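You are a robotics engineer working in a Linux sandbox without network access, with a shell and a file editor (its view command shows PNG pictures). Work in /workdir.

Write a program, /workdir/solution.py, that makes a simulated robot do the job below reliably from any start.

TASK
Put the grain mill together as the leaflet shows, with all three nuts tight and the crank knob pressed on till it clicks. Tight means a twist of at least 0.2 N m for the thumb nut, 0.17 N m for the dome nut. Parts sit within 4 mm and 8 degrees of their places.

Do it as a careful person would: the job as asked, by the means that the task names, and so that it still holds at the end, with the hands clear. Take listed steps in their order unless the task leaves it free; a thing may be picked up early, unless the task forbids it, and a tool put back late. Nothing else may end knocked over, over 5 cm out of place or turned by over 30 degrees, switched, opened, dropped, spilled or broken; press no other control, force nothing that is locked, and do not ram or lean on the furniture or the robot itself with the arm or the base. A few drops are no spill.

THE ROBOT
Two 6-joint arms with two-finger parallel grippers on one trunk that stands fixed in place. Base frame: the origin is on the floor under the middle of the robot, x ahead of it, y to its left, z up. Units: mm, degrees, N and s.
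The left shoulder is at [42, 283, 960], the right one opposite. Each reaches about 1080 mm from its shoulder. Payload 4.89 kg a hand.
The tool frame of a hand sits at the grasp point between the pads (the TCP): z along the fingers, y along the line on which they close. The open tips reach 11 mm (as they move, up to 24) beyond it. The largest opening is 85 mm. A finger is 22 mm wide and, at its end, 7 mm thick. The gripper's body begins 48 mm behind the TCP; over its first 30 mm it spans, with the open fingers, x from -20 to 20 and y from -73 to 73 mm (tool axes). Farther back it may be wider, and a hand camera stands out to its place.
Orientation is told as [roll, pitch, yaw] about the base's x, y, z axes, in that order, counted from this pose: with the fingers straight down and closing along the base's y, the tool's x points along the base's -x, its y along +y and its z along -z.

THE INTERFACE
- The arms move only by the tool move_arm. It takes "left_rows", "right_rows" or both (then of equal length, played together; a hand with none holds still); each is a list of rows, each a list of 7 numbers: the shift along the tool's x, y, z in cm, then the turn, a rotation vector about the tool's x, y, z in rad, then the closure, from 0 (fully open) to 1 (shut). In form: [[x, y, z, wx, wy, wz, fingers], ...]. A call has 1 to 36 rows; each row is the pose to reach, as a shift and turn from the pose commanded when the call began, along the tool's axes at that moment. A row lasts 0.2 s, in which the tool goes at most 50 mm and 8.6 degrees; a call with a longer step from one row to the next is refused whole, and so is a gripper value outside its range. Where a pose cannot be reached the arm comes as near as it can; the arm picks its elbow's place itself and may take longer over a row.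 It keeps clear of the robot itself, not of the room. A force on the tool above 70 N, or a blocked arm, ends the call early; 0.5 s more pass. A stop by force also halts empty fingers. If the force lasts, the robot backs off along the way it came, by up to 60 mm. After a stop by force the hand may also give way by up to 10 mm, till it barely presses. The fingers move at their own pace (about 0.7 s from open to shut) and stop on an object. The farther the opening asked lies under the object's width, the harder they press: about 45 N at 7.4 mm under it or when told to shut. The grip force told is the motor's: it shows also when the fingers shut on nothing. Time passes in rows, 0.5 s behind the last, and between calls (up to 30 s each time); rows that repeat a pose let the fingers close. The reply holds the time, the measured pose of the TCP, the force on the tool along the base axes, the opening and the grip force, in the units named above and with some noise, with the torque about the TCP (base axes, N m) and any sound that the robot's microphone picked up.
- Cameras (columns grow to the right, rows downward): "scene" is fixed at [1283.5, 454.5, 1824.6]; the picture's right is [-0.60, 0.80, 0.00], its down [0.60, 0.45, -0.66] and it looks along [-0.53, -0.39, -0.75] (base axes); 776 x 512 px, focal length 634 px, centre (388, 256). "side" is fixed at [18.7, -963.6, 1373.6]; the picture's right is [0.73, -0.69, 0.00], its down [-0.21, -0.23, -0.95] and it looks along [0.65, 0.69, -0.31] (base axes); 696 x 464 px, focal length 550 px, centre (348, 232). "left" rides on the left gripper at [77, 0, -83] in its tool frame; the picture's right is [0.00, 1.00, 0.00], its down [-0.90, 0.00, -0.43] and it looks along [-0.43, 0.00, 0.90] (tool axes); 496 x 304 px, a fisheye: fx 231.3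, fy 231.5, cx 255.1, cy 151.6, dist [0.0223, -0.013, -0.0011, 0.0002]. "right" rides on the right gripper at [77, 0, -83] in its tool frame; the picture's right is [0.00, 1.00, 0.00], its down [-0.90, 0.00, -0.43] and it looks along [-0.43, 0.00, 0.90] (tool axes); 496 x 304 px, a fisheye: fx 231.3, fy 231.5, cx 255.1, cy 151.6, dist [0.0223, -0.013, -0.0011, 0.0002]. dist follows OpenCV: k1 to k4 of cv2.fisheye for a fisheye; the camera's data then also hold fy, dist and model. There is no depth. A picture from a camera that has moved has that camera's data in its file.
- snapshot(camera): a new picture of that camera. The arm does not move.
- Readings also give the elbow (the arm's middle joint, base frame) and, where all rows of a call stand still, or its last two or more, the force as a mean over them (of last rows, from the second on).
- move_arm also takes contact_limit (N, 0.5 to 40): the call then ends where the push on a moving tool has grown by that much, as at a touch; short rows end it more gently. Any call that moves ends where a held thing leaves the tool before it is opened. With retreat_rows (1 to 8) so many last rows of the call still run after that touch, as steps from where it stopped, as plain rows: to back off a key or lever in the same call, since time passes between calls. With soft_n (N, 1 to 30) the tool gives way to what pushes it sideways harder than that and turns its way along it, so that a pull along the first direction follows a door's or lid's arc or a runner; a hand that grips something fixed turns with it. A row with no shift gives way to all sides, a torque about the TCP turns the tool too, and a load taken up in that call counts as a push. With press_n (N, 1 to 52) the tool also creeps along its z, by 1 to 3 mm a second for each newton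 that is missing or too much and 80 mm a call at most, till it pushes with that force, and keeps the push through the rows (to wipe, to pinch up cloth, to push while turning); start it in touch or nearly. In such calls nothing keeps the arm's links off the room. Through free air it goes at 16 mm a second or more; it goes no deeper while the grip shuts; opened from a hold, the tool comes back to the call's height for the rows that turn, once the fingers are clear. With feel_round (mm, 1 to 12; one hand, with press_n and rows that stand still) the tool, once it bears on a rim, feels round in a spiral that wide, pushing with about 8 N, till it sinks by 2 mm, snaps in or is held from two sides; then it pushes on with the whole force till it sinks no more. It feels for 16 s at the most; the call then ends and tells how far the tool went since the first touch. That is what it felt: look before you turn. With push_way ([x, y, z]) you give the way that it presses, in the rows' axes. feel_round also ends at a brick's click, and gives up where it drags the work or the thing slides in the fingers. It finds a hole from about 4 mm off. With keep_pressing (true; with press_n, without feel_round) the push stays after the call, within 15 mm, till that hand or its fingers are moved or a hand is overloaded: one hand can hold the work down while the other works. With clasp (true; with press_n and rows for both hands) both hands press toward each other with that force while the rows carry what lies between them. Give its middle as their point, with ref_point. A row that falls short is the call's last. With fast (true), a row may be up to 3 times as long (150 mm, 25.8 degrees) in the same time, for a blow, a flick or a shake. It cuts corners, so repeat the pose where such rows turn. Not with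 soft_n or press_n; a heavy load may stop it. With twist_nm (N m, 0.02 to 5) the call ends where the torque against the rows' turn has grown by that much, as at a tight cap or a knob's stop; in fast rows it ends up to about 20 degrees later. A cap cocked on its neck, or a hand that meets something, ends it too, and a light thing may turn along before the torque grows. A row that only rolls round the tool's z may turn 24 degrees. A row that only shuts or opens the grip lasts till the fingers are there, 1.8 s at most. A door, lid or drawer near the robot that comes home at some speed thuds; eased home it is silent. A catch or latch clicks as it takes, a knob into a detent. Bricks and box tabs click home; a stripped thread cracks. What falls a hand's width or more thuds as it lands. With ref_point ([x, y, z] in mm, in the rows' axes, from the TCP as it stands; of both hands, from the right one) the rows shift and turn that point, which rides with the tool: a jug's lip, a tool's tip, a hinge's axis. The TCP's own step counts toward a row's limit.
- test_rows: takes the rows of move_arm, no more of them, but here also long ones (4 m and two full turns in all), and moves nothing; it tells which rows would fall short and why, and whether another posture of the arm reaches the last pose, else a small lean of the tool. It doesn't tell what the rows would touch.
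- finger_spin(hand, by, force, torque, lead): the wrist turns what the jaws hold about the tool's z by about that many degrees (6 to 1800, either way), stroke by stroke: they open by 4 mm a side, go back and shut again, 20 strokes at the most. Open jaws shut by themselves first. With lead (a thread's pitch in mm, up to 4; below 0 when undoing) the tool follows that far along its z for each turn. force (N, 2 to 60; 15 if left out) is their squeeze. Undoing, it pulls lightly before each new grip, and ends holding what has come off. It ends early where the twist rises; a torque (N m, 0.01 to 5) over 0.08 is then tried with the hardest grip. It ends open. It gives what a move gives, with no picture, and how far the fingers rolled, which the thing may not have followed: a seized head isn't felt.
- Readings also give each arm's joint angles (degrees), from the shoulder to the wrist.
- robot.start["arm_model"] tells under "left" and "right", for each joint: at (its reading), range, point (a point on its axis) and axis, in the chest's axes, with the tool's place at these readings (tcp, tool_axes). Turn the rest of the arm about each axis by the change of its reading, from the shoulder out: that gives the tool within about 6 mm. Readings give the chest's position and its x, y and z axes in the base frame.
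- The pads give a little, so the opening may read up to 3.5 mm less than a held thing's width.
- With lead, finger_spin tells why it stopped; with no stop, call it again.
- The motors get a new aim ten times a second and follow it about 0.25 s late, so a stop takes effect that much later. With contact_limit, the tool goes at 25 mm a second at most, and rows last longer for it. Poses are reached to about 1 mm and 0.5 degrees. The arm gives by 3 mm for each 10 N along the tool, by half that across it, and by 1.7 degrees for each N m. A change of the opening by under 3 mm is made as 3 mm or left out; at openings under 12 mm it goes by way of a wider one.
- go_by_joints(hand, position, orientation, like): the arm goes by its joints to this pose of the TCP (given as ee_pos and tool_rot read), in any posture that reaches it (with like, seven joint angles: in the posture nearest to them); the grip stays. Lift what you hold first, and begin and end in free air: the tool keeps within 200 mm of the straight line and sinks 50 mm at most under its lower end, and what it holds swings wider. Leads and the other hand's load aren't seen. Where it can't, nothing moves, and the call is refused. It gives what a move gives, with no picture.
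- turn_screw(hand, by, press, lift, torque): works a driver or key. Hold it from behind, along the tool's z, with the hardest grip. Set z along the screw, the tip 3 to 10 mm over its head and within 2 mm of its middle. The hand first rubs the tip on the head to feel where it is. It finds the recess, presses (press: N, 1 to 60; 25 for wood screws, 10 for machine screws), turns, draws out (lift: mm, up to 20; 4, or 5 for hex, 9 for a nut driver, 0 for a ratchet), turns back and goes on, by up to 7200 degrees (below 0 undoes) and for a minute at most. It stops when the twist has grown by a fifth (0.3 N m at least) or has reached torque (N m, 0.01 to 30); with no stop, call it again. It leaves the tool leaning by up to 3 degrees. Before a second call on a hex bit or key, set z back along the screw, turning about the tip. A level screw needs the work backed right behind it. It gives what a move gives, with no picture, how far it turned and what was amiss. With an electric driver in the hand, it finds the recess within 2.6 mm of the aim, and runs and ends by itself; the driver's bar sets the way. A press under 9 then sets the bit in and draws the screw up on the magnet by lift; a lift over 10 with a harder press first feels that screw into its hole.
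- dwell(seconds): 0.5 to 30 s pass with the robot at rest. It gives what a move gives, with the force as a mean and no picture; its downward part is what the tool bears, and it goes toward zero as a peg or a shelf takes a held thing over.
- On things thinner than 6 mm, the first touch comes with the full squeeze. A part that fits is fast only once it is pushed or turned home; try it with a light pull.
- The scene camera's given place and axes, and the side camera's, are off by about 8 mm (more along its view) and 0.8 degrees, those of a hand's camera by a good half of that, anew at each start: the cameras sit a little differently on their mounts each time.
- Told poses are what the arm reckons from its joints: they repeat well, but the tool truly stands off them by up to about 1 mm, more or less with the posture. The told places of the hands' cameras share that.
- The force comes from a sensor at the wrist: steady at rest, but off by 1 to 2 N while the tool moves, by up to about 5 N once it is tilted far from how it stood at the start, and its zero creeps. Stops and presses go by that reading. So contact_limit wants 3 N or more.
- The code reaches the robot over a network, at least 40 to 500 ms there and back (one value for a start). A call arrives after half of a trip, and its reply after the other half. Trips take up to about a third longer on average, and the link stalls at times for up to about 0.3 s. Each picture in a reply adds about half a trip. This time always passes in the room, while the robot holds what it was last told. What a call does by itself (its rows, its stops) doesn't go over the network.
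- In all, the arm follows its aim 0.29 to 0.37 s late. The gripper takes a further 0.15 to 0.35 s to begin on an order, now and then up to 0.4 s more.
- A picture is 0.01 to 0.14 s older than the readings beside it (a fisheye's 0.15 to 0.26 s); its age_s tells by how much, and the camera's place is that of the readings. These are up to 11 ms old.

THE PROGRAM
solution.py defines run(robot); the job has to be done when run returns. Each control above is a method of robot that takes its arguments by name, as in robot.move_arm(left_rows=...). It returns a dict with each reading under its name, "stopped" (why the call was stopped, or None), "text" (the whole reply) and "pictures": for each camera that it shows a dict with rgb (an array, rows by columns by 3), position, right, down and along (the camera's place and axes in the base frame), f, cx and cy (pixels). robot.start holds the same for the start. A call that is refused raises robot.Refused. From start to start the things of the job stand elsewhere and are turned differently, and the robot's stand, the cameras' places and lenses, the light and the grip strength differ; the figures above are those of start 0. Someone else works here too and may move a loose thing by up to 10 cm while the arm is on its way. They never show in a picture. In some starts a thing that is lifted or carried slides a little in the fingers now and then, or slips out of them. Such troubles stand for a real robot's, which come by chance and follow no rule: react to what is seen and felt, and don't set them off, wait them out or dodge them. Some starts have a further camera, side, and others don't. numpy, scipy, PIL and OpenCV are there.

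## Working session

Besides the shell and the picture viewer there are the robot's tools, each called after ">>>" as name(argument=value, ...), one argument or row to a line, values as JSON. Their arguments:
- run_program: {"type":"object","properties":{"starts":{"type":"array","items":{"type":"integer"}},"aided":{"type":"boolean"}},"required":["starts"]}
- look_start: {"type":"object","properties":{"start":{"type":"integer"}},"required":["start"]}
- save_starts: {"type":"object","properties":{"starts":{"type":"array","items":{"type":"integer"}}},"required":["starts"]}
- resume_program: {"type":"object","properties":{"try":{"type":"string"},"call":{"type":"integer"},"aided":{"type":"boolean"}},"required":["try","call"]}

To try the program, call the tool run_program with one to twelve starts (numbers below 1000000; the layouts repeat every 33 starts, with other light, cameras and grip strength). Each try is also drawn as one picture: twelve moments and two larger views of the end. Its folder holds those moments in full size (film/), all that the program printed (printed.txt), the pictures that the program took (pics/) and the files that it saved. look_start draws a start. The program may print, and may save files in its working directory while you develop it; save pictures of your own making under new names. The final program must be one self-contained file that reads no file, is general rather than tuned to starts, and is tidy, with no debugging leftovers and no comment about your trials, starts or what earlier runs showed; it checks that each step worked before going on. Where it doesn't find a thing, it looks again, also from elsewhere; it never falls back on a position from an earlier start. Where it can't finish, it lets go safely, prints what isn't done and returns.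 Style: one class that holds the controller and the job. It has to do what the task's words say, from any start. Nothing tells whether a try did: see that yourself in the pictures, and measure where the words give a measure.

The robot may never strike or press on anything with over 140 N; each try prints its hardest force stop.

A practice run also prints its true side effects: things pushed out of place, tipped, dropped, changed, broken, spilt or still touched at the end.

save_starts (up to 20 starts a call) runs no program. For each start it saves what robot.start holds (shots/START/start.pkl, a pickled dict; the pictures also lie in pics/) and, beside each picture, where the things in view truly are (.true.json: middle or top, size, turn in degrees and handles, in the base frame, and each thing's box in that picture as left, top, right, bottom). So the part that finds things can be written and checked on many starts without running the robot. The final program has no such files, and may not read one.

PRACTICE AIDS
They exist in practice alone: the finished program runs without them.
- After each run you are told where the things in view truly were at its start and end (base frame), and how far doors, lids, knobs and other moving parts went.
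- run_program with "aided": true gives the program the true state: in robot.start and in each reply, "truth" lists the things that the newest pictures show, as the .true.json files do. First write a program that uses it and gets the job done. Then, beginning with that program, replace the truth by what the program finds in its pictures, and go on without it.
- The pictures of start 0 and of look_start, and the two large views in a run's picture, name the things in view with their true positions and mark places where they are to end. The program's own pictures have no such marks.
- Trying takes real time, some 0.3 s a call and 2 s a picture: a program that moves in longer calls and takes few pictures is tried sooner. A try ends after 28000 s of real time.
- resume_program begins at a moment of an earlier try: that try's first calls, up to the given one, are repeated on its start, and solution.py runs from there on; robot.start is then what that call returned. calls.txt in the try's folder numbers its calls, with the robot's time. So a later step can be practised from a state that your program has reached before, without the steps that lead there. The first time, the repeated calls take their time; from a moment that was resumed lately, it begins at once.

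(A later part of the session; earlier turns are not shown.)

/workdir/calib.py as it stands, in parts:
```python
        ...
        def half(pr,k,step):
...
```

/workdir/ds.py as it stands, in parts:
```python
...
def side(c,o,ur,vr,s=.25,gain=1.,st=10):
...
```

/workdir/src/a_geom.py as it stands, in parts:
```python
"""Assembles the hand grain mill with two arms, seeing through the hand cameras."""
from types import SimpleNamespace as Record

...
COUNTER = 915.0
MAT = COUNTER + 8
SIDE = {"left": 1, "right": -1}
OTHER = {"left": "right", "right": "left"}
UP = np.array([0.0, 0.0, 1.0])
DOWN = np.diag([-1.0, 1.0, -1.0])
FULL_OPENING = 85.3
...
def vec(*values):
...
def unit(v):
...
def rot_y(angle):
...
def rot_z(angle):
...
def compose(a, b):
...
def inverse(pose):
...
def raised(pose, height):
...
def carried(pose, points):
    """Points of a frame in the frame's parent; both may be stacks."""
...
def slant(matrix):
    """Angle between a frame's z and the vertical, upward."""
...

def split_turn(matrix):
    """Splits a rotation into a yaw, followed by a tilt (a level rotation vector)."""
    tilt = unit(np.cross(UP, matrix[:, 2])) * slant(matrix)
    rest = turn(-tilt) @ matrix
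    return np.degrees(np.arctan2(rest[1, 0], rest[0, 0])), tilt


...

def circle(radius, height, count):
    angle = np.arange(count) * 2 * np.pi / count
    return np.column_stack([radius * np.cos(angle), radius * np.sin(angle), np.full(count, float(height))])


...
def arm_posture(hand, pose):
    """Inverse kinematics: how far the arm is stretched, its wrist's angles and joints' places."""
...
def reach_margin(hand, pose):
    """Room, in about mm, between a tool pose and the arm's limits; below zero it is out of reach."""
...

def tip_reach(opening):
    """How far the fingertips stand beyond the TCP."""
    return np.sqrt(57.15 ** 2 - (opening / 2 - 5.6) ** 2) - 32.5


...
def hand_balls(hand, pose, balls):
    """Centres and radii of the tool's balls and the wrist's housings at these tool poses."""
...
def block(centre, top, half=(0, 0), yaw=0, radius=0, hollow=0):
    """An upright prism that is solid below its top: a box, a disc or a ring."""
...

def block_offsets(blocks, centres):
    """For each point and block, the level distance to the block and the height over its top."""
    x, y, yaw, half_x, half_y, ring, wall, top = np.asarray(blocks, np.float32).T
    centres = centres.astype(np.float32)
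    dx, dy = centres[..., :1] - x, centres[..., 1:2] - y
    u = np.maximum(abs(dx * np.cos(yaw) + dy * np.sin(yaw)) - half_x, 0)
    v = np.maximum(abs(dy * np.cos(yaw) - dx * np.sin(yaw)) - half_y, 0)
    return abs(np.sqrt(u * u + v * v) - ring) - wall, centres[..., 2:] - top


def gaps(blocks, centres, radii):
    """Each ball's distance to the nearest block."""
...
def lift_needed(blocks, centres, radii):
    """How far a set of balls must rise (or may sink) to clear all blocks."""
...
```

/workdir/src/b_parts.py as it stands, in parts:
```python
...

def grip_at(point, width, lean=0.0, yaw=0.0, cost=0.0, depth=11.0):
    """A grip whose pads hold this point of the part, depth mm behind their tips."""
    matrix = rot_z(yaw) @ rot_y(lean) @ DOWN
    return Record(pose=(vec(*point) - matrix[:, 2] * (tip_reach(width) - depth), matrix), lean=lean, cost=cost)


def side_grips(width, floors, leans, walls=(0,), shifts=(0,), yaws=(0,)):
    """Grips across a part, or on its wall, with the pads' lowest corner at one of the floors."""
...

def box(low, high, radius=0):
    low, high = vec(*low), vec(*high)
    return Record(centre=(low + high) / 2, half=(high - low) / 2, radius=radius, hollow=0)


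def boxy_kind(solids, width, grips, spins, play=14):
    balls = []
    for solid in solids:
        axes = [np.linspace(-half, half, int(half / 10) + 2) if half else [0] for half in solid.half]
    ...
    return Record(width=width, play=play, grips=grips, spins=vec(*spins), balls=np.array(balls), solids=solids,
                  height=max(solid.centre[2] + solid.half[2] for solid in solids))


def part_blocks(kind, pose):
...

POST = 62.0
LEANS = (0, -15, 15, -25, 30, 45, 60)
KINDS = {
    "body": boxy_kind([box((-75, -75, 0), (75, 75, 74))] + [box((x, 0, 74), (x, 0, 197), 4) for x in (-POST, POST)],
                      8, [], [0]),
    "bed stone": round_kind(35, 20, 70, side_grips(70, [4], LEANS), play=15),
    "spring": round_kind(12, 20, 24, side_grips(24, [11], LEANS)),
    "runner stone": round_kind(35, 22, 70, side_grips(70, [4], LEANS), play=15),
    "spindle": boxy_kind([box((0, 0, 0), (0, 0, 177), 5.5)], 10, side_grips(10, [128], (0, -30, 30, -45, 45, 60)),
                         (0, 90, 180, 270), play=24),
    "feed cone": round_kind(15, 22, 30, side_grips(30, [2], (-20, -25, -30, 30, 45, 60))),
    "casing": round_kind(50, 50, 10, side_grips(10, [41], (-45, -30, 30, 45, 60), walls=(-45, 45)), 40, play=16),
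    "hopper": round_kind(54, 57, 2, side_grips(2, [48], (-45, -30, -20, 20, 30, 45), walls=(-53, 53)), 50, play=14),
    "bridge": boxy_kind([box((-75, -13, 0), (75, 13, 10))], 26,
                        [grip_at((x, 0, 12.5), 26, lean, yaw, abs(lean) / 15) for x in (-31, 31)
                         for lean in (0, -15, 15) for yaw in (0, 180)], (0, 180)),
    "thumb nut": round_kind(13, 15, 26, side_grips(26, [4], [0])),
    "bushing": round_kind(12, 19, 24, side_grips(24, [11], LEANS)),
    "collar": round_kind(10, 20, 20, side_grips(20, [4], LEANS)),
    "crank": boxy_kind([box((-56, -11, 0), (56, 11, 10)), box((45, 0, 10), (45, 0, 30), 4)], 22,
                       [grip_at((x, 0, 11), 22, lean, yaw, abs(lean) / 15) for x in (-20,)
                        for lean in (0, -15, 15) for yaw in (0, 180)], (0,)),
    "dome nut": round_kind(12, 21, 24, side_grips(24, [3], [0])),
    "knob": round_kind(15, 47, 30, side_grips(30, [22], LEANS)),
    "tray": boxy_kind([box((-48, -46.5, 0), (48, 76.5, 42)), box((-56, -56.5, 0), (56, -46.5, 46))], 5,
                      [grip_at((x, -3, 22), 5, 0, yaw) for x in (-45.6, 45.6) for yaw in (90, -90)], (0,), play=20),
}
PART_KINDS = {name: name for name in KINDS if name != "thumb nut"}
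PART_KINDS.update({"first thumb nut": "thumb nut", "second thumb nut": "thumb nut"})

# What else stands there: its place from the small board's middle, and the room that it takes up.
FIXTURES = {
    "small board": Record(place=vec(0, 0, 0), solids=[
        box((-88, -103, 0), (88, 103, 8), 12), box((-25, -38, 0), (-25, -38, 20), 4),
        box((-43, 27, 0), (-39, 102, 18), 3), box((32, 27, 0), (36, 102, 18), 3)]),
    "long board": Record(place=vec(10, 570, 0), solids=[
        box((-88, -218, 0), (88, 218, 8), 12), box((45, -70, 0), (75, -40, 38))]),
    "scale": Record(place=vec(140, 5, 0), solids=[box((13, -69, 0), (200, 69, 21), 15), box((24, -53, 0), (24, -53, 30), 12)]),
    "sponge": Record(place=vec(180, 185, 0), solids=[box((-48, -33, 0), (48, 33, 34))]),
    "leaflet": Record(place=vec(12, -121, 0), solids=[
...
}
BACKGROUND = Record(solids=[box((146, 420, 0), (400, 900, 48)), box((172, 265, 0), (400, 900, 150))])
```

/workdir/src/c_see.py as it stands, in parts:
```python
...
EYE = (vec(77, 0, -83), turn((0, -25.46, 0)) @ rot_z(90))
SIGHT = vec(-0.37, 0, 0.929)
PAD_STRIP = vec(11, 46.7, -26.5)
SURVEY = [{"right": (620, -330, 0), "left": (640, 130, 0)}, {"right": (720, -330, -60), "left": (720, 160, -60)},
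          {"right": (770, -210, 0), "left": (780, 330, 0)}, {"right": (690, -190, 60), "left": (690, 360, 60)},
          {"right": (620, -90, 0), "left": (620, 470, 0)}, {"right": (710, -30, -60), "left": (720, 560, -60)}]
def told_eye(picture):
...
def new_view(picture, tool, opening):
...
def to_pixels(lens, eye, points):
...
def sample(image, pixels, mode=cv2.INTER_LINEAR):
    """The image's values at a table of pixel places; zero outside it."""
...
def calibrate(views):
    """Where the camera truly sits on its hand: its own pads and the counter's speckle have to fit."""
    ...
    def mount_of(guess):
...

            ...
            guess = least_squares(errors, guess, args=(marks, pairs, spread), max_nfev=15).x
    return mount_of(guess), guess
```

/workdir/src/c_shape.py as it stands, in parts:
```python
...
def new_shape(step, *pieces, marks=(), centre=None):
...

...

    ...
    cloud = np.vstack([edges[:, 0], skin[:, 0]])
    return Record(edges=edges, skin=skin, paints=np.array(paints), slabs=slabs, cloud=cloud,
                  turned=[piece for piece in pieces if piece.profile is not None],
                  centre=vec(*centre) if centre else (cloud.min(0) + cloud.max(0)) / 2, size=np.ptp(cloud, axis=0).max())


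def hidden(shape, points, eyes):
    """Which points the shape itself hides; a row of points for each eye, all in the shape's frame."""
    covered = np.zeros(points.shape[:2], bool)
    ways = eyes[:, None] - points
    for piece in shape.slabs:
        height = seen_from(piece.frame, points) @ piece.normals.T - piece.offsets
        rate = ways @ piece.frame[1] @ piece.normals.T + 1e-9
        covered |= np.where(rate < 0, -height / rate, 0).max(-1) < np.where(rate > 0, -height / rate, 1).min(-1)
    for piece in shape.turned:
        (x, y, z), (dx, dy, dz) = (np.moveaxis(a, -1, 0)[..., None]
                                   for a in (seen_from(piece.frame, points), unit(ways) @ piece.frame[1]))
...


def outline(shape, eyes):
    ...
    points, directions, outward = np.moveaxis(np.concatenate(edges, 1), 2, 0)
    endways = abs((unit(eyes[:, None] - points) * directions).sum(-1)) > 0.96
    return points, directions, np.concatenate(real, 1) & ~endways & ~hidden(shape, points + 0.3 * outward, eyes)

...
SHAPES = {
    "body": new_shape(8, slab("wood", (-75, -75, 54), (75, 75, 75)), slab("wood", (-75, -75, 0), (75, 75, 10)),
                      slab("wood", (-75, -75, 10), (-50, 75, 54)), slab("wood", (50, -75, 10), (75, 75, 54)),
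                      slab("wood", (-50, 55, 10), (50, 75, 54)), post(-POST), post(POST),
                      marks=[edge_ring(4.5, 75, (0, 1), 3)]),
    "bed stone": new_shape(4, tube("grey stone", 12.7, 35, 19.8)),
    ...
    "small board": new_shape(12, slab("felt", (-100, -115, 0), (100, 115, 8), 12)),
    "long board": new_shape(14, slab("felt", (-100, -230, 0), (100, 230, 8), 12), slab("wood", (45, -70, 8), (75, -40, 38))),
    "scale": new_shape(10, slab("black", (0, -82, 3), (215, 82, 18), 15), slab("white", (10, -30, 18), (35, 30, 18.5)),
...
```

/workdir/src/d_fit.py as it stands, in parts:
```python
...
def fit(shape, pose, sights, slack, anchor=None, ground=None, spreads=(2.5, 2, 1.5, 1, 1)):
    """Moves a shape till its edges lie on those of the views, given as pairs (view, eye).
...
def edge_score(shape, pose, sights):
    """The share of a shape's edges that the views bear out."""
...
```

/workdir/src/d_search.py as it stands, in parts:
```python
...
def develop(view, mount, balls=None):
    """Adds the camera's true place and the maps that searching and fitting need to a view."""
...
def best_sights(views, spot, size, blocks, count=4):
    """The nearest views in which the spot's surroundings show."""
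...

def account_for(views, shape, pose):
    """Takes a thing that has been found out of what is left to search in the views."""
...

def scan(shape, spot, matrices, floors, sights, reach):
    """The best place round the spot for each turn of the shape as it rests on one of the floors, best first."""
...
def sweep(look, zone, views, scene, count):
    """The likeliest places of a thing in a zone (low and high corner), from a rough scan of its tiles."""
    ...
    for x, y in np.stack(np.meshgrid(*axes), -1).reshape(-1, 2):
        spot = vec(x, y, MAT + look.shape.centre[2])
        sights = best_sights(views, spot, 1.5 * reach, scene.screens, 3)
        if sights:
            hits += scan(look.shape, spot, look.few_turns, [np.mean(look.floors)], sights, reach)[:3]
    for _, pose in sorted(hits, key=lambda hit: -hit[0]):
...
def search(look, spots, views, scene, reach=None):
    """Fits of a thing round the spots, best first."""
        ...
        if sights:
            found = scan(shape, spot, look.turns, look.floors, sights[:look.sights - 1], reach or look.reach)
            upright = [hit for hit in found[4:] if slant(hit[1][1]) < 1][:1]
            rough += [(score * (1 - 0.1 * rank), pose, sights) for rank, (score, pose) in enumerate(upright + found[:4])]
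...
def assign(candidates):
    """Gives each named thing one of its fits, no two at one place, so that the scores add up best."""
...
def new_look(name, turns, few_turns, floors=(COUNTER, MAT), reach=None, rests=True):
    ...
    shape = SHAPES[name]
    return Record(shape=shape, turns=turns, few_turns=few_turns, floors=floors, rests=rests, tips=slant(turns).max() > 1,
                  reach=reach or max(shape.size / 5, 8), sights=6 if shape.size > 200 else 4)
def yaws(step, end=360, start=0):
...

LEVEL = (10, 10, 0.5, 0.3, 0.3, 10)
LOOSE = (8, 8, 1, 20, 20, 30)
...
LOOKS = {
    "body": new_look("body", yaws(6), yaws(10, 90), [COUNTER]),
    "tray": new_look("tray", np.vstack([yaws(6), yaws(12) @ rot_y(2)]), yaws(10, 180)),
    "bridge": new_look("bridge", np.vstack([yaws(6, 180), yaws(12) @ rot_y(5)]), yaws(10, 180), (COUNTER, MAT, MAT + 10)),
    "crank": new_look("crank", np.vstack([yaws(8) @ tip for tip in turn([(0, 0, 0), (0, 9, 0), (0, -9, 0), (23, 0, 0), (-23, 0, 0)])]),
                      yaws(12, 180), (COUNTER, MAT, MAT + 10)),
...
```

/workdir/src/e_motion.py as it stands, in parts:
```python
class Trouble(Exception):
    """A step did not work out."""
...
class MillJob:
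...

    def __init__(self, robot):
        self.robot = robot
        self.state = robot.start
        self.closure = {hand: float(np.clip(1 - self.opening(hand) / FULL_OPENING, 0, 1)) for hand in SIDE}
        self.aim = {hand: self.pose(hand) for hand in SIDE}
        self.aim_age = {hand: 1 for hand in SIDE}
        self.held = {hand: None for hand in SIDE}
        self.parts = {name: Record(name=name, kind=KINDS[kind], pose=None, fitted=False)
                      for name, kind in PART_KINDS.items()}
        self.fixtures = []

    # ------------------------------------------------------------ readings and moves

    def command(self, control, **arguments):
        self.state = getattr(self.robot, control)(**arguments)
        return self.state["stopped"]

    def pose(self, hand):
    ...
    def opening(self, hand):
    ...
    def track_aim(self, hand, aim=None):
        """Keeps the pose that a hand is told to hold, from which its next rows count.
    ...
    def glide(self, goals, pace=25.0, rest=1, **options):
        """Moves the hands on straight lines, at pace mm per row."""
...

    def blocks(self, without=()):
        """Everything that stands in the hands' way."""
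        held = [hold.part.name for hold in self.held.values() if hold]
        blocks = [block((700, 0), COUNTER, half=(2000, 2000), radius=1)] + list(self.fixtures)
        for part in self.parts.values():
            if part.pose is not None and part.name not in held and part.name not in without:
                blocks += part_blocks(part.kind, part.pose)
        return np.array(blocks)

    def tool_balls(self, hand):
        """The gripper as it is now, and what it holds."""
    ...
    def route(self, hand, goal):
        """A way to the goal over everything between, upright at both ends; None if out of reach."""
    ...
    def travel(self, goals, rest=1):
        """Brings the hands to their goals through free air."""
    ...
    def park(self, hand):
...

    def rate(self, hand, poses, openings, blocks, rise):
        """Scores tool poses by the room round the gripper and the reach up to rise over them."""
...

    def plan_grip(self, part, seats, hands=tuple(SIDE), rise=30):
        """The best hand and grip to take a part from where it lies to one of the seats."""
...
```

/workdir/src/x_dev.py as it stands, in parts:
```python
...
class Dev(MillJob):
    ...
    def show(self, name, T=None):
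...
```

View /workdir/v.png

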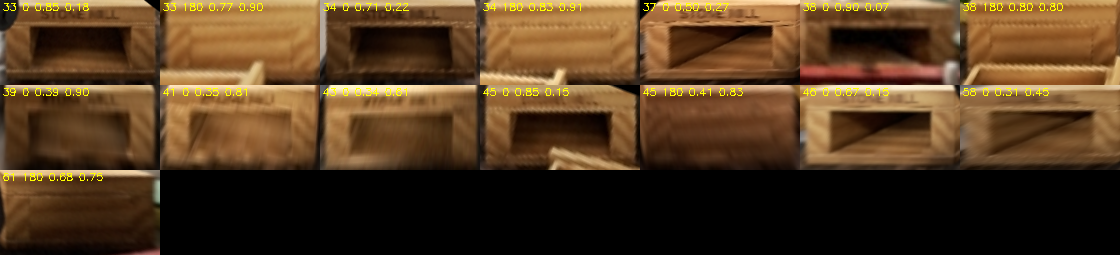

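```bash
cd /workdir
python3 - <<'E'
p='src/b_parts.py'; s=open(p).read()
a=s.index('def grip_at'); b=s.index('def box(')
s=s[:a]+'''def side_grips(width, floors, leans, rim=-9, walls=(0,), shift=0.0, along=(0,), yaws=(0,), cost=0.0):
    """Grips across a part, or on its wall, with the pads' lowest corner at one of the floors.

    What stands round the seat reaches up to rim, so from a lower grip the part has to drop home.
    A shift toward the hand keeps the pads off the ground where the part lies on its side."""
    grips = []
    for (rank, floor), lean, wall, x, yaw in product(enumerate(floors), leans, walls, along, yaws):
        matrix = rot_z(yaw) @ rot_y(lean) @ DOWN
        focus = rot_z(yaw) @ vec(shift * np.sign(lean), wall, floor + 11 * (abs(matrix[2, 0]) + abs(matrix[2, 2])))
        grips.append(Record(pose=(focus + vec(x, 0, 0) - matrix[:, 2] * (tip_reach(width) - 11), matrix),
                            drop=max(rim + 1.5 - floor, 0), cost=cost + abs(lean) / 15 + 2 * rank + shift / 2))
    return grips


def round_kind(radius, height, width, grips, hollow=0, play=14, reversible=False):
    size = min(radius / 2, 6)
    rings = [circle(radius - size, z, int(radius / size * 3)) for z in (size, height - size)]
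    balls = np.column_stack([np.vstack(rings), np.full(2 * len(rings[0]), size * 1.2)])
    return Record(width=width, play=play, grips=grips, spins=np.arange(0.0, 360, 15), balls=balls, height=height,
                  solids=[box((0, 0, 0), (0, 0, height), radius, hollow)], round=True, reversible=reversible)


'''+s[b:]
s=s.replace('''def box(low, high, radius=0):
    low, high = vec(*low), vec(*high)
    return Record(centre=(low + high) / 2, half=(high - low) / 2, radius=radius, hollow=0)''','''def box(low, high, radius=0, hollow=0):
    low, high = vec(*low), vec(*high)
    return Record(centre=(low + high) / 2, half=(high - low) / 2, radius=radius, hollow=hollow)''')
s=s.replace('''                  height=max(solid.centre[2] + solid.half[2] for solid in solids))''','''                  height=max(solid.centre[2] + solid.half[2] for solid in solids), round=False, reversible=False)''')
a=s.index('POST = 62.0'); b=s.index('# What else stands there')
s=s[:a]+'''POST = 62.0
LEANS = (0, -15, 15, -25, 30, 45, 60)
STEEP = (45, -45, 60, 35)
KINDS = {
    "body": boxy_kind([box((-72, -72, 0), (72, 72, 75), 3)] + [box((x, 0, 75), (x, 0, 197), 4) for x in (-POST, POST)],
                      8, [], [0]),
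    "bed stone": round_kind(35, 20, 70, side_grips(70, [4, 9], LEANS), play=15),
    "spring": round_kind(12, 20, 23, side_grips(23, [10], LEANS, 20) + side_grips(23, [6], STEEP, 20, shift=5.5),
                         reversible=True),
    "runner stone": round_kind(35, 22, 70, side_grips(70, [4, 9], LEANS), play=15),
    "spindle": boxy_kind([box((0, 0, 0), (0, 0, 177), 5.5)], 10, side_grips(10, [128], (0, -30, 30, -45, 45, 60)),
                         (0, 90, 180, 270), play=24),
    "feed cone": round_kind(15, 22, 30, side_grips(30, [2], (-20, -25, -30, 30, 45, 60)) + side_grips(30, [1], STEEP, shift=3)),
    "casing": round_kind(50, 50, 10, side_grips(10, [41], (-45, -30, 30, 45, 60), 42, (-45, 45)), 40, play=14),
    "hopper": round_kind(54, 57, 5, side_grips(5, [47], (-45, -30, -20, 20, 30, 45), walls=(-53, 53)), 50, play=12),
    "bridge": boxy_kind([box((-62, 0, 0), (62, 0, 10), 13)], 26,
                        side_grips(26, [1.5], (0, -15, 15), along=(-31, 31), yaws=(0, 180))
                        + side_grips(26, [-2, 1], (-45, -30, 30, 45), along=(-15, 0, 15), yaws=(0, 180)), (0, 180)),
    "thumb nut": round_kind(13, 15, 25.5, side_grips(25.5, [3, 0], LEANS) + side_grips(25.5, [0], STEEP, shift=4.5)),
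    "bushing": round_kind(12, 19, 23, side_grips(23, [9], LEANS, 9) + side_grips(23, [4.5], STEEP, 9, shift=5.5)),
    "collar": round_kind(10, 20, 19.5, side_grips(19.5, [4, 9], LEANS) + side_grips(19.5, [2], STEEP, shift=7),
                         reversible=True),
    "crank": boxy_kind([box((-45, 0, 0), (45, 0, 8), 11), box((45, 0, 8), (45, 0, 30), 4)], 22,
                       side_grips(22, [-1.5, 1], (0, -15, 15, -30, 30, -45, 45), along=(-15, 0), yaws=(0, 180)), (0,)),
    "dome nut": round_kind(12, 21, 23.5, side_grips(23.5, [3, 0], LEANS) + side_grips(23.5, [-1], STEEP, shift=5.5)),
    "knob": round_kind(15, 47, 30, side_grips(30, [23], LEANS) + side_grips(30, [20], STEEP, shift=3)),
    "tray": boxy_kind([box((-48, -46.5, 0), (48, 76.5, 40)), box((-56, -56.5, 0), (56, -46.5, 46)),
                       box((0, -69, 0), (0, -60, 31), 8)], 5,
                      side_grips(5, [11], (0, -15, 15, -30, 30), walls=(-12,), yaws=(0,)), (0,), play=20),
}
PART_KINDS = {name: name for name in KINDS if name != "thumb nut"}
PART_KINDS.update({"first thumb nut": "thumb nut", "second thumb nut": "thumb nut"})

'''+s[b:]
# tray grips: on either side wall, a little before the middle
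s=s.replace('''side_grips(5, [11], (0, -15, 15, -30, 30), walls=(-12,), yaws=(0,)), (0,), play=20),''','''side_grips(5, [11], (0, -15, 15, -30, 30), walls=(-45.6, 45.6), along=(-12,), yaws=(90, -90)),
                      (0,), play=20),''')
s=s.replace("focus + vec(x, 0, 0) - matrix[:, 2]","focus + rot_z(yaws[0])[:, 0] * x - matrix[:, 2]")
open(p,'w').write(s)
p='src/a_geom.py'; s=open(p).read()
s=s.replace("from types import","from itertools import product\nfrom types import")
s=s.replace('''def circle(''','''def levelled(pose):
    """The same pose of a round thing, spun about its own z till its y is level."""
    x, y, _ = pose[1][:, 2]
    return pose[0], rot_z(np.degrees(np.arctan2(y, x))) @ rot_y(slant(pose[1]))


def placed(x=0.0, y=0.0, z=0.0, yaw=0.0):
    return vec(x, y, z), rot_z(yaw)


def point_of(pose, point):
    return pose[0] + pose[1] @ np.asarray(point, float)


def circle(''')
open(p,'w').write(s)

p='src/e_motion.py'; s=open(p).read()
a=s.index('    def __init__'); b=s.index('    # ------------------------------------------------------------ readings')
s=s[:a]+'''    def __init__(self, robot):
        self.robot = robot
        self.state = robot.start
        self.closure = {hand: float(np.clip(1 - self.opening(hand) / FULL_OPENING, 0, 1)) for hand in SIDE}
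        self.aim = {hand: self.pose(hand) for hand in SIDE}
        self.aim_age = {hand: 1 for hand in SIDE}
        self.held = {hand: None for hand in SIDE}
        self.told_mount = {hand: compose(inverse(self.pose(hand)), told_eye(robot.start["pictures"][hand])) for hand in SIDE}
        self.mount = {}
        self.parts = {name: Record(name=name, kind=KINDS[kind], look=LOOKS[kind], shape=SHAPES[kind], pose=None, seat=None,
                                   views=[]) for name, kind in PART_KINDS.items()}
        self.body = self.parts["body"]
        self.fixtures = {}

'''+s[b:]
s=s.replace('''        self.state = getattr(self.robot, control)(**arguments)
        return self.state["stopped"]
''','''        """Makes a call and tells why it was stopped; a held part that is gone is trouble."""
        self.state = getattr(self.robot, control)(**arguments)
        for hand, hold in self.held.items():
            if hold and self.opening(hand) < hold.width - min(hold.width / 2, 9):
                hold.part.pose, hold.part.views = compose(self.pose(hand), hold.pose), []
                self.held[hand] = None
                for each in SIDE:
                    self.track_aim(each)
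                raise Trouble(f"the {hold.part.name} slipped out of the fingers")
        return self.state["stopped"]
''')
a=s.index('    def blocks('); b=s.index('    def tool_balls')
s=s[:a]+'''    def blocks(self, without=()):
        """Everything that stands in the hands' way."""
        held = [hold.part.name for hold in self.held.values() if hold]
        blocks = [COUNTER_BLOCK] + [each for name, pose in self.fixtures.items() for each in part_blocks(FIXTURES[name], pose)]
        for part in self.parts.values():
            if part.pose is not None and part.name not in held and part.name not in without:
                blocks += part_blocks(part.kind, part.pose)
        return np.array(blocks)

'''+s[b:]
a=s.index('    def plan_grip')
s=s[:a]+'''    def plan_grip(self, part, seats, rise):
        """The best hand and grip to take a part from where it lies to one of the seats."""
        kind, best = part.kind, None
        blocks = self.blocks(without=[part.name])
        pose = levelled(part.pose) if kind.round else part.pose
        poses = [pose, compose(pose, (kind.height * UP, DOWN))] if kind.reversible else [pose]
        starts, goals = spun(poses, kind.spins), spun(seats, kind.spins)
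        for grip, hand, play in product(sorted(kind.grips, key=lambda grip: grip.cost), SIDE, (kind.play, 8)):
            cost = grip.cost + (kind.play - play) / 2
            if best and best.score > -cost - 7:
                continue
            takes, puts = compose(starts, grip.pose), compose(raised(goals, grip.drop), grip.pose)
            slope, tilt = abs(takes[1][:, 2, 1]), slant(takes[1] @ DOWN)
            take = self.rate(hand, takes, (kind.width, kind.width + play), blocks, 60, (slope < 0.27) & (tilt < 70))
            if take.max() == -np.inf:
                continue
            put = self.rate(hand, puts, (kind.width, kind.width + 8), blocks, rise)
            roll = arm_posture(hand, takes).roll[:, None], arm_posture(hand, puts).roll
            score = ((take - (tilt / 40) ** 2 - (slope / 0.12) ** 2)[:, None] + put - cost
                     - (abs(roll[0] - roll[1]) + abs(roll[0]) / 2) / 120)
            i, j = np.unravel_index(score.argmax(), score.shape)
            if score[i, j] > (best.score if best else -np.inf):
                best = Record(score=score[i, j], hand=hand, grip=grip, play=play, start=(starts[0][i], starts[1][i]),
                              goal=(goals[0][j], goals[1][j]))
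        return best
'''
a=s.index('    def rate('); b=s.index('    def plan_grip')
s=s[:a]+'''    def rate(self, hand, poses, openings, blocks, rise, allowed=True):
        """Scores tool poses by the room round the gripper and the reach up to rise over them."""
        reach = np.minimum(reach_margin(hand, poses), reach_margin(hand, raised(poses, rise)))
        score = np.full(len(reach), -np.inf)
        fine = (reach > 0) & allowed
        if fine.any():
            room = self.room(hand, (poses[0][fine], poses[1][fine]), openings, blocks)
            score[fine] = np.where(room > 2, 7 - 60 / np.clip(room, 1, 12) - 120 / np.minimum(reach[fine] + 10, 60), -np.inf)
        return score

'''+s[b:]
s=s.replace("if best and best.score > -cost - 7:","if best and best.score > -cost:")
open(p,'w').write(s)
p='src/a_geom.py'; s=open(p).read()
s=s.replace('''def placed(''','''def spun(poses, spins):
    """A stack of the poses, each spun about its own z by each of the angles."""
    return (np.repeat([pose[0] for pose in poses], len(spins), 0), np.vstack([pose[1] @ rot_z(spins) for pose in poses]))


def placed(''')
s=s.replace('''def block_offsets(''','''COUNTER_BLOCK = block((700, 0), COUNTER, half=(2000, 2000), radius=5)


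def block_offsets(''')
open(p,'w').write(s)
p='src/b_parts.py'; s=open(p).read()
s=s.replace('''BACKGROUND = Record(solids=[box((146, 420, 0), (400, 900, 48)), box((172, 265, 0), (400, 900, 150))])
''','')
s=s.replace('''        box((-88, -218, 0), (88, 218, 8), 12), box((45, -70, 0), (75, -40, 38))]),''','''        box((-88, -218, 0), (88, 218, 8), 12), box((45, -70, 0), (75, -40, 38))]),''')
s=s.replace('''solids=[box((-48, -33, 0), (48, 33, 34))]),''','''solids=[box((-48, -33, 0), (48, 33, 34))]),''')
s=s.replace('''box((24, -53, 0), (24, -53, 30), 12)]),''','''box((24, -53, 0), (24, -53, 30), 12),
        box((6, 415, 0), (260, 900, 48)), box((35, 260, 0), (260, 900, 150))]),''').replace('''place=vec(140, 5, 0), solids=[box(''','''place=vec(140, 5, 0), solids=[
        box(''')
s+='''

def step(name, on, seat, gates, mouth=None, around=40, then=None):
    """A step of the leaflet: the part goes to a seat on another, through narrow places at these heights over it."""
    return Record(name=name, on=on, seat=placed(*seat), gates=gates, around=around, then=then,
                  mouth=vec(*mouth or (0, 0, KINDS[on].height)))


STEPS = [
    step("bed stone", "body", (0, 0, 75), (6,), (0, 0, 75), 110),
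    step("spring", "bed stone", (0, 0, 0), (20,)),
    step("runner stone", "body", (0, 0, 95), (6,), (0, 0, 75), 110),
    step("spindle", "runner stone", (0, 0, -37), (59, 18)),
    step("feed cone", "spindle", (0, 0, 59), (118, 104, 96)),
    step("casing", "body", (0, 0, 75), (42,), (0, 0, 75), 110),
    step("hopper", "casing", (0, 0, 43), (18, 7), around=55),
    step("bridge", "body", (0, 0, 175), (60, 22), around=75),
    step("first thumb nut", "body", (POST, 0, 192.5), (4.5,), (POST, 0, 197)),
    step("second thumb nut", "body", (-POST, 0, 192.5), (4.5,), (-POST, 0, 197)),
    step("bushing", "spindle", (0, 0, 118), (59, 45, 37, 9)),
    step("collar", "spindle", (0, 0, 137), (40, 26, 18)),
    step("crank", "spindle", (0, 0, 157), (20, 6)),
    step("dome nut", "spindle", (0, 0, 171.3), (5.7,)),
    step("knob", "crank", (45, 0, 10), (20,), (45, 0, 30)),
    step("tray", "body", (0, -28.5, 10), (6,), (0, -75, 40), 90),
]
'''
open(p,'w').write(s)
E
sed -n '/^def side_grips/,/^def round_kind/p' src/b_parts.py; cat mkviews.py | head -30
```

```text
def side_grips(width, floors, leans, rim=-9, walls=(0,), shift=0.0, along=(0,), yaws=(0,), cost=0.0):
    """Grips across a part, or on its wall, with the pads' lowest corner at one of the floors.

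    What stands round the seat reaches up to rim, so from a lower grip the part has to drop home.
    A shift toward the hand keeps the pads off the ground where the part lies on its side."""
    grips = []
    for (rank, floor), lean, wall, x, yaw in product(enumerate(floors), leans, walls, along, yaws):
        matrix = rot_z(yaw) @ rot_y(lean) @ DOWN
        focus = rot_z(yaw) @ vec(shift * np.sign(lean), wall, floor + 11 * (abs(matrix[2, 0]) + abs(matrix[2, 2])))
        grips.append(Record(pose=(focus + rot_z(yaws[0])[:, 0] * x - matrix[:, 2] * (tip_reach(width) - 11), matrix),
                            drop=max(rim + 1.5 - floor, 0), cost=cost + abs(lean) / 15 + 2 * rank + shift / 2))
    return grips


def round_kind(radius, height, width, grips, hollow=0, play=14, reversible=False):
import glob,pickle,time,sys,os
from solution import *
os.makedirs('views',exist_ok=True)
for d in sorted(glob.glob('runs/02[456]_*'))[int(sys.argv[1])::2]:
    L=pickle.load(open(d+'/log.pkl','rb')); out=[]; M={}
    for h in SIDE:
        rs=[(n,r) for n,r in L if h in r['pictures']]
        told=[compose(inverse(r['ee']),told_eye(r['pictures'][h])) for n,r in rs]
        told=(np.median([t[0] for t in told],0),Rotation.from_matrix([t[1] for t in told]).mean().as_matrix())
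        vs=[]
        for n,r in rs:
            p=r['pictures'][h]; v=new_view(p,compose(told_eye(p),inverse(told)),r['opening']); v.name=n; v.hand=h; v.truth=r['truth']; vs.append(v)
        t=time.time(); M[h],g=calibrate(vs[:6]); print(d[-2:],h,np.round(g,2),np.round(told[0]-EYE[0],1),round(time.time()-t,1),flush=True)
        for v in vs: v.rgb=v.rgb.astype(np.uint8)
        out+=vs
    pickle.dump((out,M),open(f'views/{d[-2:]}.pkl','wb'))
```

```bash
cd /workdir; python3 - <<'E'
p='src/c_shape.py'; s=open(p).read()
s=s.replace('''    return Record(edges=edges, skin=skin, paints=np.array(paints), slabs=slabs, cloud=cloud,
                  turned=[piece for piece in pieces if piece.profile is not None],
''','''    return Record(edges=edges, skin=skin, paints=np.array(paints), cloud=cloud, pieces=pieces, screens=pieces, focus=None,
''')
s=s.replace('''def hidden(shape, points, eyes):
    """Which points the shape itself hides; a row of points for each eye, all in the shape's frame."""''','''def amid(shape, others, focus=None):
    """A shape that others (shape, pose in its frame) partly hide; a focus (point, radius) limits what counts of it."""
    screens = [Record(**{**vars(piece), "frame": compose(pose, piece.frame)}) for other, pose in others for piece in other.pieces]
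    return Record(**{**vars(shape), "screens": [*shape.pieces, *screens], "focus": focus})


def hidden(shape, points, eyes):
    """Which points are screened off; a row of points for each eye, all in the shape's frame."""''')
s=s.replace('''    for piece in shape.slabs:
        height =''','''    for piece in (piece for piece in shape.screens if piece.profile is None):
        height =''')
s=s.replace('''    for piece in shape.turned:
        (x, y, z), (dx''','''    for piece in (piece for piece in shape.screens if piece.profile is not None):
        (x, y, z), (dx''')
s=s.replace('''    for piece in shape.turned:
        x, y, z = seen''','''    for piece in (piece for piece in shape.pieces if piece.profile is not None):
        x, y, z = seen''')
s=s.replace('''    endways = abs((unit(eyes[:, None] - points) * directions).sum(-1)) > 0.96
    return points, directions, np.concatenate(real, 1) & ~endways & ~hidden(shape, points + 0.3 * outward, eyes)''','''    shown = np.concatenate(real, 1) & (abs((unit(eyes[:, None] - points) * directions).sum(-1)) < 0.96)
    if shape.focus:
        shown &= np.linalg.norm(points - shape.focus[0], axis=-1) < shape.focus[1]
    return points, directions, shown & ~hidden(shape, points + 0.3 * outward, eyes)''')
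open(p,'w').write(s)

p='src/d_search.py'; s=open(p).read()
a=s.index('def account_for'); b=s.index('def scan(')
s=s[:a]+'''def blank_out(mask, view, shape, pose):
    """Clears what a thing covers from a mask of the view."""
    for piece in shape.pieces:
        pixels = to_pixels(view.lens, view.eye, carried(pose, piece.rim))
        pixels = pixels[np.linalg.norm(pixels - view.lens.centre, axis=1) < 400].astype(np.int32)
        if len(pixels) > 2:
            hull = cv2.convexHull(pixels)
            cv2.fillConvexPoly(mask, hull, 0)
            cv2.polylines(mask, [hull], True, 0, 4)


def account_for(views, shape, pose):
    """Takes a thing that has been found out of what is left to search in the views."""
    for view in views:
        view.maps = {}
        blank_out(view.vacant, view, shape, pose)


def ground_at(spot, ground):
    aside, above = block_offsets(ground, spot)
    return spot[2] - above[aside < 0].min()


'''+s[b:]
s=s.replace('''        spot = vec(x, y, MAT + look.shape.centre[2])
        sights = best_sights(views, spot, 1.5 * reach, scene.screens, 3)
        if sights:
            hits += scan(look.shape, spot, look.few_turns, [np.mean(look.floors)], sights, reach)[:3]''','''        floors = [np.mean(floors) for floors in floors_near(look, vec(x, y, 0), scene, reach)]
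        spot = vec(x, y, max(floors) + look.shape.centre[2])
        sights = best_sights(views, spot, 1.5 * reach, scene.screens, 3)
        if sights:
            hits += scan(look.shape, spot, look.few_turns, floors, sights, reach)[:3]''')
s=s.replace('''def ground_at(spot, ground):
    aside, above = block_offsets(ground, spot)
    return spot[2] - above[aside < 0].min()
''','''def floors_near(look, spot, scene, reach):
    """What a thing may stand on round a spot: its usual floors, then the tops of the mill."""
    aside = block_offsets(scene.ground, spot)[0]
    return [look.floors] + [[top] for top in sorted(set(scene.ground[aside < reach / 2, -1].round())) if top > COUNTER + 60]
''')
s=s.replace('''            found = scan(shape, spot, look.turns, look.floors, sights[:look.sights - 1], reach or look.reach)
''','''            floors = np.concatenate(floors_near(look, spot, scene, look.reach))
            found = scan(shape, spot, look.turns, floors, sights[:look.sights - 1], reach or look.reach)
''')
s=s.replace("    return Record(shape=shape, turns=turns,","    return Record(shape=shape, least=LEAST_SCORES.get(name, 0.25), turns=turns,")
s=s.replace("LEVEL = (10,",'LEAST_SCORES = {"spring": 0.17, "thumb nut": 0.19, "spindle": 0.15, "dome nut": 0.21}\nLEVEL = (10,')
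s+='''LOOKALIKES = [("spring", "collar", "dome nut"), ("bed stone", "runner stone"), ("thumb nut", "bushing")]
BIG_PARTS = ("tray", "hopper", "casing", "runner stone", "bed stone")
LONG_PARTS = ("bridge", "crank", "knob")
SMALL_PARTS = ("spring", "feed cone", "first thumb nut", "second thumb nut", "bushing", "collar", "dome nut")


def sights_of(views):
    return [(view, view.eye) for view in views]


def darkness(view, pose):
    """How bright the body's face is where its opening would be, against the band above; None if it does not show."""
    x, z = np.meshgrid(np.arange(-40.0, 41, 4), np.r_[38:51:3, 58:71:3])
    pixels = to_pixels(view.lens, view.eye, carried(pose, np.stack([x, np.full_like(x, -75), z], -1)))
    if sample(view.clear, pixels, cv2.INTER_NEAREST).mean() < 0.95:
        return None
    grey = sample(view.rgb, pixels).mean((1, 2))
    return grey[:5].mean() / grey[5:].mean()
'''
open(p,'w').write(s)
E
cat > src/f_look.py <<'E'

    # ------------------------------------------------------------ looking

    def snapshot(self, hand):
        picture = self.robot.snapshot(camera=hand)["pictures"][hand]
        return new_view(picture, compose(told_eye(picture), inverse(self.told_mount[hand])), self.opening(hand))

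    def look(self, hand):
        """Takes a view; what the hand holds is measured in it and then left out of it."""
        view, hold = develop(self.snapshot(hand), self.mount[hand]), self.held[hand]
        if hold:
            self.gauge(hold, [(view, self.mount[hand])])
            blank_out(view.clear, view, hold.part.shape, compose(view.tool, hold.pose))
        return view

    def gauge(self, hold, sights):
        """Measures how a part lies in the fingers: about as it was, unless it has clearly slid."""
        shape = hold.part.shape
        hold.pose = fit(shape, hold.pose, sights, (1.5, 0.5, 1.5, 1.5, 4, 1.5))
        hold.score = edge_score(shape, hold.pose, sights)
        slid = []
        for x, z, angle in product((-4, 0, 4), (-2, 2, 6), (-12, 0, 12)):
            start = compose((vec(x, 0, z), rot_y(angle)), hold.pose)
            pose = fit(shape, start, sights, (4, 0.5, 4, 1.5, 10, 1.5), spreads=(4, 2.5, 1.5, 1, 1))
            slid.append(Record(pose=pose, score=edge_score(shape, pose, sights)))
        best = max(slid, key=lambda found: found.score)
        if best.score > 1.15 * hold.score + 0.03:
            hold.pose, hold.score = best.pose, best.score

    def view_pose(self, hand, target, distance, earlier=(), without=(), toward=None):
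        """A free pose near the present one that shows the target from a side not seen earlier, or from a given one."""
        spins, leans, extra = [a.ravel() for a in np.meshgrid(np.arange(-180, 180, 15), (0, -20, 20, -35), (0, 40, 90, 150))]
        matrices = rot_z(spins) @ rot_y(leans) @ DOWN
        sights = matrices @ SIGHT
        eyes = target - (distance + extra[:, None]) * sights
        poses = eyes - matrices @ EYE[0], matrices
        centres, radii = hand_balls(hand, poses, self.tool_balls(hand))
        reach = np.minimum(reach_margin(hand, poses), reach_margin(hand, raised(poses, 30)))
        free = (reach > 5) & (lift_needed(self.blocks(), centres, radii + 16) <= 0)
        line = target - sights[:, None] * np.arange(30, 200, 8)[:, None]
        screened = (gaps(self.blocks(without), line, 6) < 0).sum(1) > 1
        rolls = arm_posture(hand, poses).roll - arm_posture(hand, self.aim[hand]).roll
        cost = extra / 20 + abs(leans) / 15 + abs(rolls) / 45 + 8 * screened
        for view in earlier:
            cost += np.maximum(35 - angle_between(sights, target - view.eye[0]), 0) / 4
        if toward is not None:
            cost += angle_between(sights, toward) / 2
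        for k in np.argsort(cost):
            if free[k] and self.route(hand, (poses[0][k], matrices[k])) is not None:
                return poses[0][k], matrices[k]
        return None

    def inspect(self, hand, targets, distance, earlier=(), **options):
        """Takes a view of each target, every one from another side."""
        views = []
        self.park(OTHER[hand])
        for target in targets:
            pose = self.view_pose(hand, target, distance, [*earlier, *views][-3:], **options)
            if pose is not None:
                self.travel({hand: pose}, rest=3)
                views.append(self.look(hand))
        return views

    # ------------------------------------------------------------ finding things

    def scene(self, without=()):
        """What a loose thing may rest on, and what may hide it."""
        def blocks_of(names):
            return [each for name in names if name not in without and self.parts[name].pose is not None
                    for each in part_blocks(self.parts[name].kind, self.parts[name].pose)]

        mill = ["body"] + [name for name in ("bed stone", "runner stone") if self.parts[name].seat is not None]
        fixed = [each for name, pose in self.fixtures.items() if "board" in name for each in part_blocks(FIXTURES[name], pose)]
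        return Record(ground=np.array([COUNTER_BLOCK] + fixed + blocks_of(mill)),
                      screens=np.array([COUNTER_BLOCK] + blocks_of(["body", "tray", "casing", "hopper"])))

    def find(self, name, spots, views):
        """The pose of the one thing of this name round the spots."""
        fits = search(LOOKS[name], spots, views, self.scene([name]))
        if not fits or fits[0].score < 0.15:
            raise Trouble(f"the {name} was not found")
        return fits[0].pose

    def identify(self, names, zone, views):
        """Finds loose parts in a zone, the surest first, as each one found makes the rest easier."""
        for least in (0.42, 0.32, 0):
            missing = [self.parts[name] for name in names if self.parts[name].pose is None]
            if not missing:
                return
            scene, fits = self.scene(), {}
            known = np.array([COUNTER_BLOCK] + [each for part in self.parts.values() if part.pose is not None
                                                for each in part_blocks(part.kind, part.pose)])
            for part in missing:
                if id(part.look) not in fits:
                    found = search(part.look, sweep(part.look, zone, views, scene, 5), views, scene)
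                    fits[id(part.look)] = [each for each in found if gaps(known, each.centre, 0) > 1]
            for name, found in assign({part.name: fits[id(part.look)] for part in missing}).items():
                part = self.parts[name]
                if found.score > max(least, part.look.least):
                    part.pose = found.pose
                    account_for(views, part.shape, part.pose)

    def survey(self):
        """Flies both cameras over the work place, which also shows how they sit on the hands."""
        taken = {hand: [] for hand in SIDE}
        for stop in SURVEY:
            goals = {hand: (vec(x, y, SURVEY_HEIGHT), rot_z(yaw) @ DOWN) for hand, (x, y, yaw) in stop.items()}
            if self.mount:
                self.travel(goals, rest=3)
            else:
                self.glide(goals, 42, rest=3)
            for hand in SIDE:
                taken[hand].append(self.snapshot(hand))
        self.mount = self.mount or {hand: calibrate(taken[hand]) for hand in SIDE}
        return [develop(view, self.mount[hand]) for hand in SIDE for view in taken[hand]]

    def take_stock(self):
        """Finds the body, the boards, what stands round them, and the parts."""
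        views = self.survey()
        self.body.pose = self.find("body", sweep(LOOKS["body"], WORK_PLACE, views, self.scene(), 3), views)
        beside = self.body.pose[0][:2] + [[-80, -310], [80, -150]]
        board = self.find("small board", sweep(LOOKS["small board"], beside, views, self.scene(), 3), views)
        for name, fixture in FIXTURES.items():
            self.fixtures[name] = self.find(name, [board[0] + fixture.place + SHAPES[name].centre], views)
        self.parts["spindle"].pose = self.spindle_in_block(views)
        self.sort_out(views)

    def spindle_in_block(self, views):
        board = self.fixtures["long board"]
        return self.find("spindle", [point_of(board, (60, -55, 96))], views)[0], board[1]

    def sort_out(self, views):
        """Finds the parts whose places are not known, on and round the two boards."""
        small, long = self.fixtures["small board"], self.fixtures["long board"]
        self.discount(views)
        self.identify(BIG_PARTS, long[0][:2] + [[-130, -280], [130, 300]], views)
        zone = small[0][:2] + [[-130, -190], [150, 170]]
        self.identify(LONG_PARTS, zone, views)
        if any(self.parts[name].pose is None for name in LONG_PARTS + SMALL_PARTS):
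            near = self.inspect("right", carried(small, vec(-60, 10, 18, -60, -70, 18, 80, -70, 18, 80, 10, 18).reshape(4, 3)), 190)
            self.discount(near)
            self.identify(LONG_PARTS + SMALL_PARTS, zone, views + near)

    def discount(self, views):
        """Leaves what is known out of the search in these views."""
        for name in ("sponge", "leaflet"):
            account_for(views, SHAPES[name], self.fixtures[name])
        for part in self.parts.values():
            if part.pose is not None:
                account_for(views, part.shape, part.pose)

    def hunt(self, part, last, attempt):
        """Looks for a part that is not where it was: round its last place, then everywhere."""
        part.pose = None
        if last is not None and attempt < 2:
            hand, middle = nearer_hand(last), np.append(last[:2], MAT + 15)
            ring = middle + circle(60, 0, 3 + attempt)
            views = self.inspect(hand, ring, 240 + 40 * attempt, part.views)
            self.discount(views)
            self.identify([part.name], middle[:2] + np.array([[-1, -1], [1, 1]]) * (130 + 90 * attempt), views)
            return
        for name in BIG_PARTS + LONG_PARTS + SMALL_PARTS:
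            if self.parts[name].seat is None:
                self.parts[name].pose = None
        views = self.survey()
        self.sort_out(views)
        self.identify([part.name], self.fixtures["small board"][0][:2] + [[-130, -280], [300, 950]], views)

    def confirm(self, part, hand):
        """Measures a loose part from two sides; tells whether it is where it was thought to be."""
        centre = point_of(part.pose, part.shape.centre)
        part.views = self.inspect(hand, [centre] * 2, 125 + 0.8 * part.shape.size, part.views, without=[part.name])
        scene = self.scene([part.name])
        fits = search(part.look, [centre], part.views, scene, part.look.reach + 8)
        if not fits or fits[0].score < part.look.least:
            return False
        kind = PART_KINDS[part.name]
        for rival in [rival for group in LOOKALIKES if kind in group for rival in group if rival != kind]:
            if search(LOOKS[rival], [fits[0].centre], part.views, scene)[0].score > 1.3 * fits[0].score:
                return False
        part.pose = self.keyed(part, fits[0].pose)
        return True

    def keyed(self, part, pose):
        """The spindle's squares are too small to see; they lie as the block holds them."""
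        return (pose[0], self.fixtures["long board"][1]) if part.name == "spindle" else pose

    def locate(self, part, hand=None):
        """Makes sure of a loose part's pose, searching for it where it has gone."""
        last = None
        for attempt in range(4):
            if part.pose is not None:
                last = part.pose[0]
                if self.confirm(part, hand if hand and not attempt else nearer_hand(last)):
                    return
            if attempt < 3:
                self.hunt(part, last, attempt)
        raise Trouble(f"the {part.name} was not found")

    # ------------------------------------------------------------ measuring the mill

    def set_mill(self, pose):
        self.body.pose = pose
        for part in self.parts.values():
            if part.seat is not None:
                part.pose = compose(pose, part.seat)

    def measure(self, part, views, slack, focus=None, spread=3):
        """Fits a part of the mill among the others; gives its pose and how well it shows there."""
        others = [(other.shape, compose(inverse(part.pose), other.pose)) for other in self.parts.values()
                  if other is not part and (other is self.body or other.seat is not None)]
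        shape, sights = amid(part.shape, others, focus), sights_of(views)
        pose = fit(shape, part.pose, sights, slack, spreads=(spread, 2.5, 2, 1.5, 1, 1))
        return Record(pose=pose, score=edge_score(shape, pose, sights))

    def measure_mill(self, views):
        found = max((self.measure(self.body, views, (4, 4, 1.5, 0.25, 0.25, 3), spread=spread) for spread in (3, 6)),
                    key=lambda found: found.score)
        if found.score < 0.15:
            raise Trouble("the mill is not where it was")
        self.set_mill(found.pose)

    def measure_seat(self, step, views):
        """The pose of a step's seat, going by what shows round its mouth."""
        self.measure_mill(views)
        found = self.measure(self.parts[step.on], views, (1.2, 1.2, 0.5, 0.05, 0.05, 0.05), (step.mouth, step.around))
        return compose(found.pose, step.seat)

    def find_front(self):
        """The body looks the same from both sides when seen from above, so its opening is looked into."""
        sides = sorted((compose(self.body.pose, placed(yaw=yaw)) for yaw in (0, 180)), key=lambda pose: -pose[1][:, 1] @ (1, 0.3, 0))
        for pose in sides * 2:
            face = point_of(pose, (0, -75, 45))
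            views = self.inspect(nearer_hand(face - 100 * pose[1][:, 1]), [face], 230, toward=pose[1][:, 1] - UP)
            ratio = views and angle_between(-pose[1][:, 1], views[0].eye[0] - face) < 58 and darkness(views[0], pose)
            if ratio:
                self.set_mill(pose if ratio < 0.52 else compose(pose, placed(yaw=180)))
                self.measure_mill(views)
                return
        raise Trouble("the body's opening was not seen")
E
python3 - <<'E'
p='/workdir/src/a_geom.py'; s=open(p).read()
s=s.replace('''def split_turn(''','''def angle_between(a, b):
    return np.degrees(np.arccos(np.clip((unit(a) * unit(b)).sum(-1), -1, 1)))


def split_turn(''')
s=s.replace('''def tip_reach(''','''def nearer_hand(point):
    return "left" if point[1] > 0 else "right"


def tip_reach(''')
open(p,'w').write(s)
p='/workdir/src/c_see.py'; s=open(p).read()
s=s.replace("SURVEY = [","SURVEY_HEIGHT = COUNTER + 250\nWORK_PLACE = np.array([[580.0, -220], [830, 180]])\nSURVEY = [").replace("return mount_of(guess), guess","return mount_of(guess)")
open(p,'w').write(s)
E
```

```text
(no output)
```

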